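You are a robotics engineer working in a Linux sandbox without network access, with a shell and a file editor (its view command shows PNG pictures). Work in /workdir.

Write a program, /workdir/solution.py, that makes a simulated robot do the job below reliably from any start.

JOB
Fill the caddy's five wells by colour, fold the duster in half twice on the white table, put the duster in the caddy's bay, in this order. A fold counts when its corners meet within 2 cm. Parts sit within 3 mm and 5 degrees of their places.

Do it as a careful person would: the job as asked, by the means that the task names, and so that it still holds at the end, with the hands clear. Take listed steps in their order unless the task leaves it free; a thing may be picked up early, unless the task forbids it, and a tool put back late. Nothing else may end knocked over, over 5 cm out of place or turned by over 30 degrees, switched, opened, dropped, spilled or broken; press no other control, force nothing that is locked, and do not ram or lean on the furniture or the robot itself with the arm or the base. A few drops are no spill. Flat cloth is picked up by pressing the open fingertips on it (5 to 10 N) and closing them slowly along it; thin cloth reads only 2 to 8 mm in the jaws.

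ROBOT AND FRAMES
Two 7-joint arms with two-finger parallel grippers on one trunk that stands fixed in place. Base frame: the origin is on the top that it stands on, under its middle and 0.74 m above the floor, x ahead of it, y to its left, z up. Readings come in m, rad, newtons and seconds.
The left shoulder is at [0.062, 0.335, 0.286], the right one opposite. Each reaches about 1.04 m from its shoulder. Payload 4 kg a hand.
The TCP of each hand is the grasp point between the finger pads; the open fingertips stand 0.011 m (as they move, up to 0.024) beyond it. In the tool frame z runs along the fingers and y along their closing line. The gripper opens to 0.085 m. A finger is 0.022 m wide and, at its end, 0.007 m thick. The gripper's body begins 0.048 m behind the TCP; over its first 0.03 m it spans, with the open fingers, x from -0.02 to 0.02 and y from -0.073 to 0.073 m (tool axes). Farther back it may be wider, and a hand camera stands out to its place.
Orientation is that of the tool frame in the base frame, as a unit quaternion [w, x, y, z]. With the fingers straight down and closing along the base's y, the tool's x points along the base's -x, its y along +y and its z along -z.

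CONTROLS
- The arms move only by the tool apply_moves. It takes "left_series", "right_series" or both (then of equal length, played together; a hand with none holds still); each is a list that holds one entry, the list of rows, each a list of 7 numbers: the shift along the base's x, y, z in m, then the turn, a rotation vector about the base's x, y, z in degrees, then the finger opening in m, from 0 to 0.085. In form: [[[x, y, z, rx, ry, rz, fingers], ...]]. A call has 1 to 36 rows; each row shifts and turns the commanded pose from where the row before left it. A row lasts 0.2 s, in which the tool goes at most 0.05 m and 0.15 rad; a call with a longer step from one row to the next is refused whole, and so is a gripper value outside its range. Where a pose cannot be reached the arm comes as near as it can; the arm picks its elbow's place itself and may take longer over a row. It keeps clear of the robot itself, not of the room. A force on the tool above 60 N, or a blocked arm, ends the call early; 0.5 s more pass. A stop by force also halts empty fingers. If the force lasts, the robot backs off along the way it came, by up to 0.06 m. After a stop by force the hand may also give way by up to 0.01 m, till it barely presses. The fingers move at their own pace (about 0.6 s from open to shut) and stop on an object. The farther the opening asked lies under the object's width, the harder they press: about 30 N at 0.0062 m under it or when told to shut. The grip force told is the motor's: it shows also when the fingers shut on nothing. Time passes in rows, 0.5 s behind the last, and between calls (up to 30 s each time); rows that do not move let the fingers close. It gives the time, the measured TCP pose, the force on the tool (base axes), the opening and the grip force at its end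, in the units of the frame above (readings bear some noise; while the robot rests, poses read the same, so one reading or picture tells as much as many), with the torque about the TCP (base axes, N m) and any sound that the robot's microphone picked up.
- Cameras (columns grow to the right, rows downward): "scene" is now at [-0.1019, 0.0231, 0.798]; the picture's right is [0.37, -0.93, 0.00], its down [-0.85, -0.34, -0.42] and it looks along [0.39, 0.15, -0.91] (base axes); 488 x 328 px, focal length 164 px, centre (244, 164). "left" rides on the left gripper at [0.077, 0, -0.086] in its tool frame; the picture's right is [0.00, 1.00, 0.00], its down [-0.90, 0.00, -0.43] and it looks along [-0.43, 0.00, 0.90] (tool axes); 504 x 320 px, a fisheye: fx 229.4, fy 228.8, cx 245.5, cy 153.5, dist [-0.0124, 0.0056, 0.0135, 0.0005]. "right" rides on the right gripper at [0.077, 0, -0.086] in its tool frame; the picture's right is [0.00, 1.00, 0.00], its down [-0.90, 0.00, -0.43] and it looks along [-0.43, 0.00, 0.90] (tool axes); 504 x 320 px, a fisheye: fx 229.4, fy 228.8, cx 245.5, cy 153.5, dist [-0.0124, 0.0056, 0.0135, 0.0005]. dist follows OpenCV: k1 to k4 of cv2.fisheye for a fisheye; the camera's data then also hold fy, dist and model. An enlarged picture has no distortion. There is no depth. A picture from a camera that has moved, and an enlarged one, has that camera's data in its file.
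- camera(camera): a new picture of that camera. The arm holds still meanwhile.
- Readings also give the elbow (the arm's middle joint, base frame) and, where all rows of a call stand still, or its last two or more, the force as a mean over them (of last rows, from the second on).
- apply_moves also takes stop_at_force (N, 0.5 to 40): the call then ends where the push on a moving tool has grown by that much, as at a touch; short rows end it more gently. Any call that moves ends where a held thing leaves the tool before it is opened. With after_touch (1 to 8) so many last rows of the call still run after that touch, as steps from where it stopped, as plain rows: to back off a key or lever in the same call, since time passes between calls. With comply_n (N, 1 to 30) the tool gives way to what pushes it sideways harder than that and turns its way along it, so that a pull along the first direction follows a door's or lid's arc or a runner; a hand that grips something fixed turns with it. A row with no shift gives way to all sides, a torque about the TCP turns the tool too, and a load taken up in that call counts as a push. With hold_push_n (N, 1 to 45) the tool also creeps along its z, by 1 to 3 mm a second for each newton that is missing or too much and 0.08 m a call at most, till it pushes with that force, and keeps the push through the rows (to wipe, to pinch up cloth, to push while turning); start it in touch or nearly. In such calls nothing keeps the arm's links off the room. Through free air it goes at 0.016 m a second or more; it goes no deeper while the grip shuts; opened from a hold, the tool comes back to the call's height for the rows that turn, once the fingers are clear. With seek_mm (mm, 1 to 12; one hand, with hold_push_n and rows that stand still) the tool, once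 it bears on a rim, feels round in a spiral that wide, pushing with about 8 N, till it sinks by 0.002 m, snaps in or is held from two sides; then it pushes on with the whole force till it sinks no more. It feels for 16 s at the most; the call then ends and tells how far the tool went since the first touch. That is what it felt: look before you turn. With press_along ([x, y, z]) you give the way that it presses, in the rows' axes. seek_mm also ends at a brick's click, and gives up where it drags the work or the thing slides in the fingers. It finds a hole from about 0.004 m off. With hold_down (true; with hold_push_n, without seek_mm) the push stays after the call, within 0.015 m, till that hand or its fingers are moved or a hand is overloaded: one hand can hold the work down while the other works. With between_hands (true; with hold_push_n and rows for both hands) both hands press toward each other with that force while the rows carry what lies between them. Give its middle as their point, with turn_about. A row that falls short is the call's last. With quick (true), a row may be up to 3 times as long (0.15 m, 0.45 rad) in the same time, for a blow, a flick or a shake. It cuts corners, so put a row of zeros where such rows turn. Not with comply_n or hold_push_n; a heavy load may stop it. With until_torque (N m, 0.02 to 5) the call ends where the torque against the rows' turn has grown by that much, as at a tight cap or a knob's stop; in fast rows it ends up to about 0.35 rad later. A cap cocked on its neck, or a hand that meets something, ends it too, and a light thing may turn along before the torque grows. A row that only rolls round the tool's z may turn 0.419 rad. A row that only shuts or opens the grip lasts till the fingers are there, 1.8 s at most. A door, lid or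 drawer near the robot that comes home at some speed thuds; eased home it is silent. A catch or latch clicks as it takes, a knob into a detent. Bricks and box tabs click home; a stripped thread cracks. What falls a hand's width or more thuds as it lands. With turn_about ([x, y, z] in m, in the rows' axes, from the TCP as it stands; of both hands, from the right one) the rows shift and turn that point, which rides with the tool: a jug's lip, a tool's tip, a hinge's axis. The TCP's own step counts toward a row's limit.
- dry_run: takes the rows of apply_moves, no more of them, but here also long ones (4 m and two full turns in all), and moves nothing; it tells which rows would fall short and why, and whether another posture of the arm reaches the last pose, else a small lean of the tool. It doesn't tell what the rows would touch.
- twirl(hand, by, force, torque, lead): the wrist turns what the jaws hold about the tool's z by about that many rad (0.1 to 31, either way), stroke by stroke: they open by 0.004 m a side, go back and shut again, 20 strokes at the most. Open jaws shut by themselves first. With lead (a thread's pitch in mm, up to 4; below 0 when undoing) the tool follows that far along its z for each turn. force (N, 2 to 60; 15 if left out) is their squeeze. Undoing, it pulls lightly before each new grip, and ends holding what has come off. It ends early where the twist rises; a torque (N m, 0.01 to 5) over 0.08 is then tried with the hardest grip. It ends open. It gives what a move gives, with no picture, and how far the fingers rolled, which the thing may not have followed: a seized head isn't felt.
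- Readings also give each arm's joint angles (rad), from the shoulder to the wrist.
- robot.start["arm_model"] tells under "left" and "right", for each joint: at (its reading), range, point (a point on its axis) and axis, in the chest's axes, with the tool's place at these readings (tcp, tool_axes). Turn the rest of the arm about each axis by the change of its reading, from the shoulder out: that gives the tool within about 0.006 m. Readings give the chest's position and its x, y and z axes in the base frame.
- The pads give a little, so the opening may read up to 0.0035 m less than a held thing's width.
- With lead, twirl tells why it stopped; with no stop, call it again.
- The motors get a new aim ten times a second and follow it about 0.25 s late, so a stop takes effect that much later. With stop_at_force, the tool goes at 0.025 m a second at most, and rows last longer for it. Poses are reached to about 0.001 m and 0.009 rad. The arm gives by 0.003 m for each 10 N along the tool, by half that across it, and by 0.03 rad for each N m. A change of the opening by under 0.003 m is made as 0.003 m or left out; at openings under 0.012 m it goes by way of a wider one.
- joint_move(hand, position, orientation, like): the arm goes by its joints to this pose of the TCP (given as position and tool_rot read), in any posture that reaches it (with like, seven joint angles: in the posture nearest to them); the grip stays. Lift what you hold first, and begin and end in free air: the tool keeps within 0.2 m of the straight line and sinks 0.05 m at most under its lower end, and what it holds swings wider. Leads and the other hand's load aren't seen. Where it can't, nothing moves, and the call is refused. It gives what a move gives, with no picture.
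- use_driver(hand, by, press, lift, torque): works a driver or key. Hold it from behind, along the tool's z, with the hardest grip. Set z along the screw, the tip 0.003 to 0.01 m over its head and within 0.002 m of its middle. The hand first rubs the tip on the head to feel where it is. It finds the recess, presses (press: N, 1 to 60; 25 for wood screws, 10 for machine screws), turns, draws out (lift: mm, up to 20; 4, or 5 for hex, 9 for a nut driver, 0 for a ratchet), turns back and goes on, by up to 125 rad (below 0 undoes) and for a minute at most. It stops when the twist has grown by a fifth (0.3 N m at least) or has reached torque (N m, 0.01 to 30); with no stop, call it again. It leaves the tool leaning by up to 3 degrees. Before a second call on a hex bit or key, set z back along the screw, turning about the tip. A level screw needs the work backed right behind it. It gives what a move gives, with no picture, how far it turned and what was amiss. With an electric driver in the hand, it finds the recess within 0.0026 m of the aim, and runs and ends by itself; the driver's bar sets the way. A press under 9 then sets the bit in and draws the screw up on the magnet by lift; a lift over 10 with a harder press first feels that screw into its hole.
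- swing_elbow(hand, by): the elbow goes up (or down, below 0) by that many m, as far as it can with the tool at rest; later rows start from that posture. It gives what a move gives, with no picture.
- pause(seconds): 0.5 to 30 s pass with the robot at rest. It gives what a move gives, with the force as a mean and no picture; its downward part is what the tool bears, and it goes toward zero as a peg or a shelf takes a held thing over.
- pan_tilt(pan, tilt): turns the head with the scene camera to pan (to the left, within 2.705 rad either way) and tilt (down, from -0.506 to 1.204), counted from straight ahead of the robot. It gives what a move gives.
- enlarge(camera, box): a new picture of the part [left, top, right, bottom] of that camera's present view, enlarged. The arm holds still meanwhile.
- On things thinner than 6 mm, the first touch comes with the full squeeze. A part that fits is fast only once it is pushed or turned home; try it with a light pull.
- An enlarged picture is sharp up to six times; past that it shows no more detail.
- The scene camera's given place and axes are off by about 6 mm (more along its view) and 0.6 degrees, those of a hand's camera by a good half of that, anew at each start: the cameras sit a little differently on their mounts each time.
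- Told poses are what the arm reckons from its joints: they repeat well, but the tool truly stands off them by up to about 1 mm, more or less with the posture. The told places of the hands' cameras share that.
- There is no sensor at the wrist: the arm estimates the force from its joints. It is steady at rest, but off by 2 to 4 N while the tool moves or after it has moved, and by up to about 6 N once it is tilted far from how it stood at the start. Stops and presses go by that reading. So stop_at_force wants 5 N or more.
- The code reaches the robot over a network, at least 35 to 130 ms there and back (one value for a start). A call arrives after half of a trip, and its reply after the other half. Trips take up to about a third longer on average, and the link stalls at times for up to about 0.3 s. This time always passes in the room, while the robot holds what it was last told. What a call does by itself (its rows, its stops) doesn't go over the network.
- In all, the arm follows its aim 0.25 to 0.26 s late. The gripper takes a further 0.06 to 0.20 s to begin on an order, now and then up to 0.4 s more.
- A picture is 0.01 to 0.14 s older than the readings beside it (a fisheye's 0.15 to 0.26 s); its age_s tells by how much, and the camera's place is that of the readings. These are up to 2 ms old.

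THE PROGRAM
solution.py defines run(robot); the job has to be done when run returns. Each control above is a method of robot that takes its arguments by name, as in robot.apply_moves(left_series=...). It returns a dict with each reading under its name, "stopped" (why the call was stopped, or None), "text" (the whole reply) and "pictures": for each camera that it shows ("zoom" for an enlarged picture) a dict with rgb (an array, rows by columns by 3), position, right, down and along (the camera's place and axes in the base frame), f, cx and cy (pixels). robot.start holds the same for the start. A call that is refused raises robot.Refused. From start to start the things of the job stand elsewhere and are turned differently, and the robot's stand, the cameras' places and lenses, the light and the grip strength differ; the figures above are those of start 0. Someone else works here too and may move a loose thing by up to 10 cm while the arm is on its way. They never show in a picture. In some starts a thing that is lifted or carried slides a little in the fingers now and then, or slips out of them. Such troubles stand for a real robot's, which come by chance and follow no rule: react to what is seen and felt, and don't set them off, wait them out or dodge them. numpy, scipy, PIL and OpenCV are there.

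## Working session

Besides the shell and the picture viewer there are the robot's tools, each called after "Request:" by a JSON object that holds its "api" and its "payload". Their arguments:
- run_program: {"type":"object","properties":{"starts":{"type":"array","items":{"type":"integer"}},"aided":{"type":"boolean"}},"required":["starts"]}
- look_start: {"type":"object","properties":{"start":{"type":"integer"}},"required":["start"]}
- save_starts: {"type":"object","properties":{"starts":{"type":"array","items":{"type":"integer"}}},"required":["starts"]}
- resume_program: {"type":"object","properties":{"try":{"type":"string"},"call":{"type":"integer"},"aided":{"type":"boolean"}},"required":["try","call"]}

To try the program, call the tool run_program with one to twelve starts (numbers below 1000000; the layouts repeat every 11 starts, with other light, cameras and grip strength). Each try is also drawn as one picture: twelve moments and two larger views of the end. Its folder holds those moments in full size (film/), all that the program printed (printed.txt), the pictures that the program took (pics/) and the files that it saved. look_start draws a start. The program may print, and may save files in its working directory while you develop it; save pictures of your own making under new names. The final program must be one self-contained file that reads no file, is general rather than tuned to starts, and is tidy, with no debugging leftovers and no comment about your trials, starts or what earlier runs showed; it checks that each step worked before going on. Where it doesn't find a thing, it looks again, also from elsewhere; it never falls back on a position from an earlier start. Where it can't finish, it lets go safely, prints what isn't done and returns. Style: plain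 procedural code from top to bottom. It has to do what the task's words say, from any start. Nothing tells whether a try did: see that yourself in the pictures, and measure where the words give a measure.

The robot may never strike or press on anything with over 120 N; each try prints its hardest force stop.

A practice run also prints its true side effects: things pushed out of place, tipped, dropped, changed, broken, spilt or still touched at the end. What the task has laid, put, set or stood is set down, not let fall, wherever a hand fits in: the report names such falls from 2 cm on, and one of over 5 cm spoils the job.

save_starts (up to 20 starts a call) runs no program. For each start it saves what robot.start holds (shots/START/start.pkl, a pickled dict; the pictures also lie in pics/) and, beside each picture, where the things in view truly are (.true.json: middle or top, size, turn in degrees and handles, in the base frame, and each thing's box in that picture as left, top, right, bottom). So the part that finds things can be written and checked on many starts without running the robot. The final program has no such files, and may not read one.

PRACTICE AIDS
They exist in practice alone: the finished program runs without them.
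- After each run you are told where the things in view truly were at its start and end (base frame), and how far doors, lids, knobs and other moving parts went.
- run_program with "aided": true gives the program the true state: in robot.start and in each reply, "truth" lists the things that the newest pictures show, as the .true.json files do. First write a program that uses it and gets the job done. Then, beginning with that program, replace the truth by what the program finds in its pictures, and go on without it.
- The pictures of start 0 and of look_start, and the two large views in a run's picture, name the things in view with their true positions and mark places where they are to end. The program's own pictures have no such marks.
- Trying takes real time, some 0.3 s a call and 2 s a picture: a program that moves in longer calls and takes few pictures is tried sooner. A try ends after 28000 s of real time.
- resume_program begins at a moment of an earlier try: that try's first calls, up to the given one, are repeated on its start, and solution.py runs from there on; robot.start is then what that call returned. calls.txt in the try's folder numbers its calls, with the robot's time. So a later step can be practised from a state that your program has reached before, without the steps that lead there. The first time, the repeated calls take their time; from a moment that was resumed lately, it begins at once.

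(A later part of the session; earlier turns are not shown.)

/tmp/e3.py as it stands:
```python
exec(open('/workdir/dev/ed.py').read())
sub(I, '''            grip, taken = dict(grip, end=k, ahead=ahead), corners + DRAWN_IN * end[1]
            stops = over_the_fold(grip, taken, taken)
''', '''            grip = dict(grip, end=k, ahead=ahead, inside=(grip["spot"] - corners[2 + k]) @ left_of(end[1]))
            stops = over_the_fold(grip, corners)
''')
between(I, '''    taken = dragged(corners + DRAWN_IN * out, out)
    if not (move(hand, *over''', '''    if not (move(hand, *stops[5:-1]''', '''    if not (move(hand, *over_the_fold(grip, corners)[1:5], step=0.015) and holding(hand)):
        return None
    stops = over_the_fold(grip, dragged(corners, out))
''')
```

```bash
cd /workdir; cat src/e_find.py; cat dev/q6.py; cat dev/fake.py; cat dev/e3.py
```

```text
# ---------------------------------------------------------------- finding the parts and their wells

# A part's shape is a stack of sections (top, lower radius, upper radius, paint), in mm. A label
# covers only one side of its section. grip is the height at which the part is taken.
PLAIN, LABEL, PAINTED = 0, 1, 2
PARTS = (
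    dict(name="glue stick", colour="purple", radius=0.0125, height=0.092, grip=0.054,
         shape=((33, 12.2, 12.2, PAINTED), (54, 12.2, 12.2, LABEL), (62, 12.2, 12.2, PAINTED), (92, 12.5, 12.5, PLAIN))),
    dict(name="oil bottle", colour="yellow", radius=0.014, height=0.088, grip=0.047,
         shape=((25, 13.8, 13.8, PAINTED), (47, 13.8, 13.8, LABEL), (54, 14, 14, PAINTED), (59, 14, 10, PAINTED),
                (69, 7, 7, PLAIN), (88, 2.7, 2.7, PLAIN))),
    dict(name="nozzle tube", colour="green", radius=0.011, height=0.062, grip=0.049,
         shape=((27, 10.4, 10.4, PAINTED), (44, 10.4, 10.4, LABEL), (47, 10.4, 10.4, PAINTED), (61.5, 11, 11, PAINTED))),
    dict(name="paste bottle", colour="red", radius=0.012, height=0.070, grip=0.047,
         shape=((25, 12, 12, PAINTED), (47, 12, 12, LABEL), (53, 12, 12, PAINTED), (56, 12, 10, PAINTED), (70, 9, 9, PLAIN))),
    dict(name="grease pot", colour="blue", radius=0.0185, height=0.050, grip=0.046,
         shape=((15, 17.8, 17.8, PAINTED), (31, 17.8, 17.8, LABEL), (49.5, 18.5, 18.5, PAINTED))),
)
WELL_TOP, WELL_FLOOR = 0.022, 0.004
BAY = np.array([0.206, 0.2])
CIRCLE = toward(np.arange(0, 360, 10)).T


def rim_likeness(pic, part, places):
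    """For a square of places, how much the picture looks like the rim of the part's well round each."""
    bright = colour_map(pic, part["colour"]) * pic["hsv"][..., 2]
    bright = bright / (np.percentile(bright[bright > 0.03], 90) if (bright > 0.03).any() else 1.0)
    cell = places[1, 0, 0] - places[0, 0, 0]
    size = int(0.028 / cell)
    distance = np.hypot(*np.mgrid[-size:size + 1, -size:size + 1]) * cell
    rings = [np.exp(-((distance - part["radius"] - 0.003 - off) / max(cell, 0.0008)) ** 2) for off in (0, -0.0032, 0.0032)]
    kernel = sum(weight * ring / ring.sum() for ring, weight in zip(rings, (1, -0.5, -0.5)))
    return cv2.filter2D(from_above(pic, bright, places, WELL_TOP), -1, kernel)


def find_well(pic, part, middle, reach):
    """Middle of the rim of the part's well near middle, and how clearly it shows."""
    for half, cell in ((reach, 0.001 if reach < 0.2 else 0.002), (0.003, 0.00025)):
        places = square(middle, half + 0.028, cell)
        near = np.abs(places - middle).max(2) <= half
        likeness = np.where(near, rim_likeness(pic, part, places), -1)
        middle = places.reshape(-1, 2)[np.argmax(likeness)]
    return middle, likeness.max()


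def refind_wells(pic):
    """Finds the row of wells again, shifted and turned as a whole; tells whether it showed."""
    middle = np.mean(list(S["wells"].values()), axis=0)
    places = square(middle, 0.24, 0.002)
    maps = {part["colour"]: np.clip(rim_likeness(pic, part, places), 0, 0.4) for part in PARTS}
    best = (0.0, None)
    for turn in np.arange(-30, 30.1, 1.0):
        arms = {colour: turned(xy - middle, turn) for colour, xy in S["wells"].items()}
        total = sum(ndimage.shift(maps[colour], -arm / 0.002, order=1) for colour, arm in arms.items())
        if total.max() > best[0]:
            best = total.max(), {colour: places.reshape(-1, 2)[np.argmax(total)] + arm for colour, arm in arms.items()}
    trace("refind", best)
    if best[0] > 0.5:
        S["wells"] = best[1]
    return best[0] > 0.5


def find_row(pic, middle, reach):
    """The five wells, if the picture shows them in a row."""
    found = {part["colour"]: find_well(pic, part, middle, reach) for part in PARTS}
    places = np.array([xy for xy, _ in found.values()])
    spread = np.linalg.svd(places - places.mean(0), compute_uv=False)
    if min(score for _, score in found.values()) > 0.12 and spread[0] < 0.2 and spread[1] < 0.012:
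        return {colour: xy for colour, (xy, _) in found.items()}
    return None


def locate_caddy():
    """Finds the wells and picks the arm that works at them."""
    for places in ([None], [(0.15, 0.55), (0.35, 0.55), (0.0, 0.62), (0.25, 0.7)]):
        for place, hand in itertools.product(places, HANDS):
            s = np.array([1, 1 if hand == "left" else -1])
            if place is None or view(hand, at(place * s, 0), 0.48, 5, (0, 40, -40)):
                wells = find_row(look(hand), np.array([0.17, 0.55]) * s, 0.32)
                if wells:
                    S["near"], S["wells"] = hand, wells
                    return
    raise Stuck("the caddy's wells were not found")


def calibrate_on_wells():
    """Looks at the wells from three sides, which gives their places and the hand camera's mount."""
    hand = S["near"]
    middle = at(np.mean(list(S["wells"].values()), axis=0), WELL_TOP)
    sightings = []
    for distance, slant, turns in ((0.3, 10, (-75, -55, -35)), (0.3, 10, (75, 55, 35)), (0.24, 40, (10, 30, -10))):
        if any(view(hand, middle, distance + farther, slant, turns) for farther in (0.0, 0.08, 0.16)):
            pic = look(hand, [around(xy, 0.035, 0, WELL_TOP) for xy in S["wells"].values()])
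            for part in PARTS:
                xy, score = find_well(pic, part, S["wells"][part["colour"]], 0.13)
                if score > 0.25:
                    sightings.append((pic, project(pic, at(xy, WELL_TOP)), part["colour"], WELL_TOP, None))
    S["wells"].update(calibrate(hand, sightings))


def outlines(pic, part, foot, axis):
    """The part's sections as the picture would show them, (outline, paint), the farthest first."""
    across = unit(np.cross(axis, [1, 0, 0] if abs(axis[0]) < 0.8 else [0, 1, 0]))
    rim = CIRCLE @ [across, np.cross(axis, across)]
    shape = np.array(part["shape"], float)
    tops = shape[:, 0] / 1000
    levels = np.column_stack([np.append(0.0005, tops[:-1]), tops])
    points = foot + levels[..., None, None] * axis + shape[:, 1:3, None, None] / 1000 * rim
    pixels = np.clip(project(pic, points), -2000, 2000).reshape(len(shape), -1, 2).astype(np.float32)
    eye = (pic["pose"][0] - foot) @ axis
    order = np.argsort(-np.abs(np.clip(eye, levels[:, 0], levels[:, 1]) - eye))
    return [(cv2.convexHull(pixels[k])[:, 0], int(shape[k, 3])) for k in order]


def overlap(pic, part, foot, axis):
    """How well the part, at foot and along axis, matches its colour in the picture (0 to 1)."""
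    sections = outlines(pic, part, foot, axis)
    pixels = np.vstack([outline for outline, paint in sections if paint != PLAIN])
    margin = 3 + 0.12 * np.ptp(pixels, axis=0).max()
    low = np.clip(pixels.min(0) - margin, 0, None).astype(int)
    high = np.minimum(pixels.max(0) + margin, pic["rgb"].shape[1::-1]).astype(int)
    if (high - low).min() < 3:
        return 0.0
    fine = 6 if (high - low).max() < 50 else 3 if (high - low).max() < 150 else 1
    model = np.zeros((*((high - low)[::-1] * fine), 3), np.uint8)
    for outline, paint in sections:
        corners = np.round(((outline - low + 0.5) * fine - 0.5) * 16).astype(np.int32)
        cv2.fillConvexPoly(model, corners, (255 * (paint == PAINTED), 255 * (paint == LABEL), 0), 8, 4)
    model = cv2.resize(model, tuple(int(n) for n in high - low), interpolation=cv2.INTER_AREA) / np.float32(255)
    seen = colour_map(pic, part["colour"])[low[1]:high[1], low[0]:high[0]]
    painted, allowed = model[..., 0], model[..., 0] + model[..., 1]
    wrong = np.maximum(painted - seen, 0).sum() + np.maximum(seen - allowed, 0).sum()
    right = np.minimum(painted, seen).sum()
    return right / (right + wrong + 1.0)


def middle_of(part):
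    """Height of the middle of the part's coloured body."""
    return max(top for top, _, _, paint in part["shape"] if paint == PAINTED) / 2000


def placed(part, middle, turn=0.0, tilt=0.0):
    """Foot and axis of the part with its body's middle at middle, tilted toward the heading turn."""
    axis = at(toward(turn) * np.sin(np.radians(tilt)), np.cos(np.radians(tilt)))
    return np.asarray(middle) - axis * middle_of(part), axis


def upright(axis):
    return axis[2] > 0.97


def bay_frame():
    """The bay's middle and its axes: along the row of wells, and away from it to the right."""
    first, last = S["wells"]["purple"], S["wells"]["blue"]
    along = unit(last - first)
    axes = np.array([along, [along[1], -along[0]]])
    return first + [0.088, 0.138] @ axes, axes


def bay_walls():
    middle, axes = bay_frame()
    steps = np.linspace(-1, 1, 27)
    spots = np.array([spot for t in steps for spot in ((t, -1), (t, 1), (-1, t), (1, t))]) * (BAY / 2 + 0.0025)
    return [[*xy, 0.003, WELL_TOP] for xy in middle + spots @ axes]


def ground(xy):
    """Height of what a part stands on at xy: the table or the floor of the caddy's bay."""
    middle, axes = bay_frame()
    return WELL_FLOOR if np.all(np.abs(axes @ (xy[:2] - middle)) < BAY / 2) else 0.0


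def fit_lying(pics, part, middle):
    """The best match of the part lying flat at middle's height: (x, y, z, heading of its top) and the score."""
    def match(u):
        return np.mean([overlap(pic, part, *placed(part, at(u, middle[2]), u[2], 90)) for pic in pics])

    turn = max(range(0, 180, 15), key=lambda a: match([*middle[:2], a]))
    u, score = max((climb(match, [*middle[:2], a], [0.005, 0.005, 8]) for a in (turn, turn + 180)), key=lambda fit: fit[1])
    return [*u[:2], middle[2], u[2]], score


def find_part(pic, part, middle, reach):
    """The best match of the part, standing or lying, near middle: (score, foot, axis)."""
    colour = part["colour"]
    seen = ndimage.binary_closing(colour_map(pic, colour) > 0.5, iterations=2)
    _, _, stats, centres = cv2.connectedComponentsWithStats(seen.astype(np.uint8))
    best = (0.0, None, None)
    for index in 1 + np.argsort(-stats[1:, cv2.CC_STAT_AREA])[:12]:
        xy = on_level(pic, centres[index], middle_of(part))[:2]
        full = max(cv2.contourArea(outline) for outline, _ in outlines(pic, part, at(xy, 0), UP))
        ruled_out = any(np.linalg.norm(xy - place) < 0.022 for place in [S["wells"][colour]] + S["ruled out"])
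        if ruled_out or np.linalg.norm(xy - middle[:2]) > reach or not 0.15 < stats[index, cv2.CC_STAT_AREA] / (full + 1) < 5:
            continue
        level = ground(xy)
        xy, score = climb(lambda u: overlap(pic, part, at(u, level), UP), xy, [0.004, 0.004])
        best = max(best, (score, at(xy, level), UP), key=lambda match: match[0])
        if score < 0.8:
            u, score = fit_lying([pic], part, on_level(pic, centres[index], level + part["radius"]))
            best = max(best, (score - 0.08, *placed(part, u[:3], u[3], 90)), key=lambda match: match[0])
    return best


def note_parts(pic, middle, reach, but=None):
    """Notes the loose parts that the picture shows."""
    for part in PARTS:
        if part["colour"] not in S["filled"] and part["colour"] != but:
            score, foot, axis = find_part(pic, part, middle, reach)
            trace("survey", pic["camera"], part["colour"], score, foot, axis)
            if score > (0.6 if part["colour"] in S["loose"] else 0.42):
                S["loose"][part["colour"]] = foot, axis


def survey(wanted):
    """Looks where the loose parts and the duster are, from more places until the wanted ones are found."""
    def found():
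        return all(part["colour"] in S["loose"] or part["colour"] in S["filled"] for part in wanted)

    middle = np.array([0.22, 0.0])
    for aside in (False, True):
        if aside:
            park(*HANDS)
        pic = look("scene", [[x, y, 0] for x in (-0.04, 0.52) for y in (-0.36, 0.36)])
        note_heap(pic)
        note_parts(pic, middle, 0.4)
        if found():
            return
    places = [(0.13, 0.0), bay_frame()[0], (0.3, 0.25), (0.3, -0.25), (0.4, 0.0), (0.0, 0.15), (0.0, -0.15)]
    for hand in (S["near"], other(S["near"])):
        for place in places:
            if view(hand, at(place, 0), 0.33, 25, (0, 40, -40, 80, -80, 120, -120)):
                note_parts(look(hand), np.array(place), 0.3)
                if found():
                    break
        park(hand)
        if found():
            return


def study_fallen(part):
    """Measures from two sides how a part lies that is not upright; tells whether that went well."""
    colour = part["colour"]
    foot, axis = S["loose"][colour]
    middle = foot + axis * middle_of(part)
    hand, pics, sights = S["near"], [], []
    for turns in ((-50, -80, -20, -110), (50, 80, 20, 110), (0, 130, -130)):
        if len(pics) < 2 and any(view(hand, middle, distance, 30, turns) for distance in (0.2, 0.3)):
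            score, foot, axis = find_part(look(hand), part, middle, 0.15)
            if score > 0.25:
                middle = foot + axis * middle_of(part)
                pics.append(look(hand, around(middle, 0.06, 0, 0.06)))
                sights.append((pics[-1]["pose"][0], unit(middle - pics[-1]["pose"][0])))
    if len(pics) < 2:
        return False
    planes = [np.eye(3) - np.outer(way, way) for _, way in sights]
    crossing = np.linalg.solve(sum(planes), sum(plane @ eye for plane, (eye, _) in zip(planes, sights)))

    def match(u):
        return np.mean([overlap(pic, part, *placed(part, u[:3], u[3], u[4])) for pic in pics])

    flat, score = fit_lying(pics, part, at(middle, ground(middle) + part["radius"]))
    matches = [([*flat, 90], score + 0.03)]
    if score < 0.88:
        for tilt in (5, 35, 65, 90):
            turn = max(range(0, 360, 20), key=lambda a: match([*crossing, a, tilt]))
            for start in ([*crossing, turn, tilt], [*crossing, turn + 180, 180 - max(tilt, 70)]):
                matches.append(climb(match, start, [0.005, 0.005, 0.005, 8, 8]))
    u, score = max(matches, key=lambda fit: fit[1])
    trace("fallen", colour, matches[0], u, score)
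    S["loose"][colour] = placed(part, u[:3], u[3], u[4])
    return score > 0.55


def calibrate_on_parts():
    """Corrects the other two cameras by the standing parts, as the near hand's camera measures them; gives the head's sightings."""
    middle = at(np.mean([foot for foot, _ in S["loose"].values()], axis=0), 0)
    places = {}
    for camera in (S["near"], other(S["near"]), "scene"):
        if camera == "scene":
            park(*HANDS)
        elif not any(view(camera, middle, distance, 15, (0, 30, -30, 60, -60)) for distance in (0.38, 0.3, 0.45)):
            continue
        sightings = []
        for part in PARTS:
            colour = part["colour"]
            if colour in S["loose"] and (camera == S["near"] or colour in places):
                foot = S["loose"][colour][0]
                pic = look(camera, around(foot, 0.06, 0, 0.07))
                score, foot, axis = find_part(pic, part, foot, 0.04)
                trace("landmark", camera, colour, score, foot)
                if score > 0.7 and upright(axis) and camera == S["near"]:
                    places[colour], S["loose"][colour] = foot[:2], (foot, axis)
                elif score > 0.7 and upright(axis):
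                    sightings.append((pic, project(pic, foot + UP * middle_of(part)), colour, middle_of(part), places[colour]))
        if sightings:
            calibrate(camera, sightings)
            trace("mount", camera, S["mount"][camera])
    return sightings


exec(open('/workdir/dev/fake.py').read())
def creases_of(seen,tips):
    m=[{"spot":(a+b)/2,"inward":left_of(unit(b-a))} for a,b in zip(tips,np.roll(tips,-1,axis=0))]
    return sorted(zip(m,m[2:]),key=lambda pair: abs(pair[0]["inward"][0]))
def map_duster(*a): return {'level':0.005}
def layer_gap(*a): return 0.02
for d in sys.argv[1:]:
    state(d); print(d,S['edge'],S['wall'],bay_frame()[0])
    way=toward(S['edges'][0][1]); t0=time.time()
    sheet=rect(S['edges'][0][0]+0.335*way,way,SIDE,SIDE)
    for t in sheet:
        for h in HANDS: S['aim'][h]=parked(h)
        print(' iron',t,iron(None,[{'tip':t,'inward':unit(sheet.mean(0)-t)}]))
    for h in HANDS: S['aim'][h]=parked(h)
    plan=plan_first_fold(None,[{'tip':t} for t in sheet]); print(' fold1',plan and len(plan['stops']),round(time.time()-t0,1)); t0=time.time()
    if not plan: continue
    for s in plan['stops']: print({h[0]:np.r_[p[:3]*1000,p[3:6]].round().astype(int).tolist() for h,p in s.items()})
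    pinch(plan['grips'],None,7) if 0 else None
    for h in HANDS: S['aim'][h]=changed(plan['stops'][-1][h],z=0.1)
    park(*HANDS)
    mid=np.mean([p[:2] for p in plan['stops'][-1].values()],axis=0)
    strip=rect(mid+0.01*plan['way'],plan['way'],SIDE,SIDE/2)
    strip=slide_strip(None, strip); print(' slide',strip is not None,round(time.time()-t0,1)); t0=time.time()
    if strip is None: continue
    park(*HANDS)
    plan=plan_second_fold(strip); print(' fold2',plan['hand'],[p.round(3).tolist() for p in over_the_fold(plan,strip)[::4]],round(time.time()-t0,1)); t0=time.time()
    back,closed=(take_by_faces(None,plan) and second_fold(strip,plan)); park(*HANDS)
    pack=rect(strip.mean(0),back,SIDE/2,SIDE/2)
    print('closed',closed,pack[closed-2]); corners_meet({'level':0.005},pack,pack[closed-2])
    for closed in (0,1):
        for h in HANDS: S['aim'][h]=parked(h)
        tips=slide_pack(None, np.roll(pack,-closed,axis=0)); print(' slide',tips is not None,round(time.time()-t0,1)); t0=time.time()
        if tips is None: continue
        plan=plan_carry(tips); print(plan['reach'][-1],plan['lift'][-1]); park(*HANDS)
        take_by_faces(None,plan); w=carry_to_bay(tips,plan); print(w,round(time.time()-t0,1))
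    if w is not None:
        mid,ax=bay_frame(); c=rect(mid+SIDE/4*ax[0],ax[0],SIDE/2,SIDE/2); corners_meet({'level':0.012},c,c[np.argmax(c@w)])
__name__='x'
exec(open('/workdir/dev/tv.py').read())
import time
np.set_printoptions(precision=3,suppress=True,linewidth=200)
def trace(*a):
    if a[0] not in('pinched',): print('   ',*a)
def in_reach(p): return True
def play(paths,**k):
    for h,p in paths.items():
        rows=np.array(rows_of(S['aim'][h],p)); assert np.linalg.norm(rows[:,:3],axis=1).max()<0.05 and np.linalg.norm(rows[:,3:6],axis=1).max()<8.6,rows
        S['aim'][h]=p[-1].copy()
    return True
def rest(*a): pass
def unmoved(s): return True
def raise_elbow(h): pass
def width(h): return 0.0035
def peek(*a): pass
def follow_caddy(p): return False
def look(h,pts=None): return None
def state(d):
    S.clear(); S.update(pickle.load(open('/workdir/runs/'+d+'/wells.pkl','rb'))); S.update({"heap": np.zeros((0, 4)), "tried": [], "shares": [], "laid by": [], "touch-ups": 0,'variant':1}); S['now']['stopped']=None
    S["edges"] = [(np.array([S["edge"]-0.22, 0.45]), -90)] if S["wall"] else [(np.array([S["edge"], 0.0]), 180), (np.array([S["edge"]-0.22, -0.5 if S["edge"]<0.46 else -0.4]), 90)]
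    for h in HANDS: S['aim'][h]=parked(h)
def rect(back_mid,way,length,depth):
    half=length/2*left_of(way); return back_mid+np.array([-half,half,half-depth*way,-half-depth*way])
def glance(*a): pass
def side_peek(): pass
def dragged(c,o): return c
exec(open('/workdir/dev/fake.py').read())
def resume(f):
    S.clear(); S.update(pickle.load(open('/workdir/runs/'+f,'rb')))
def seen_of(d,k):
    pic,t=loadpk('/workdir/runs/%s/s%02d.pk'%(d,k)); return map_duster(pic,MAP[duster_patch(pic,MAP,0.002)],0.002)
```

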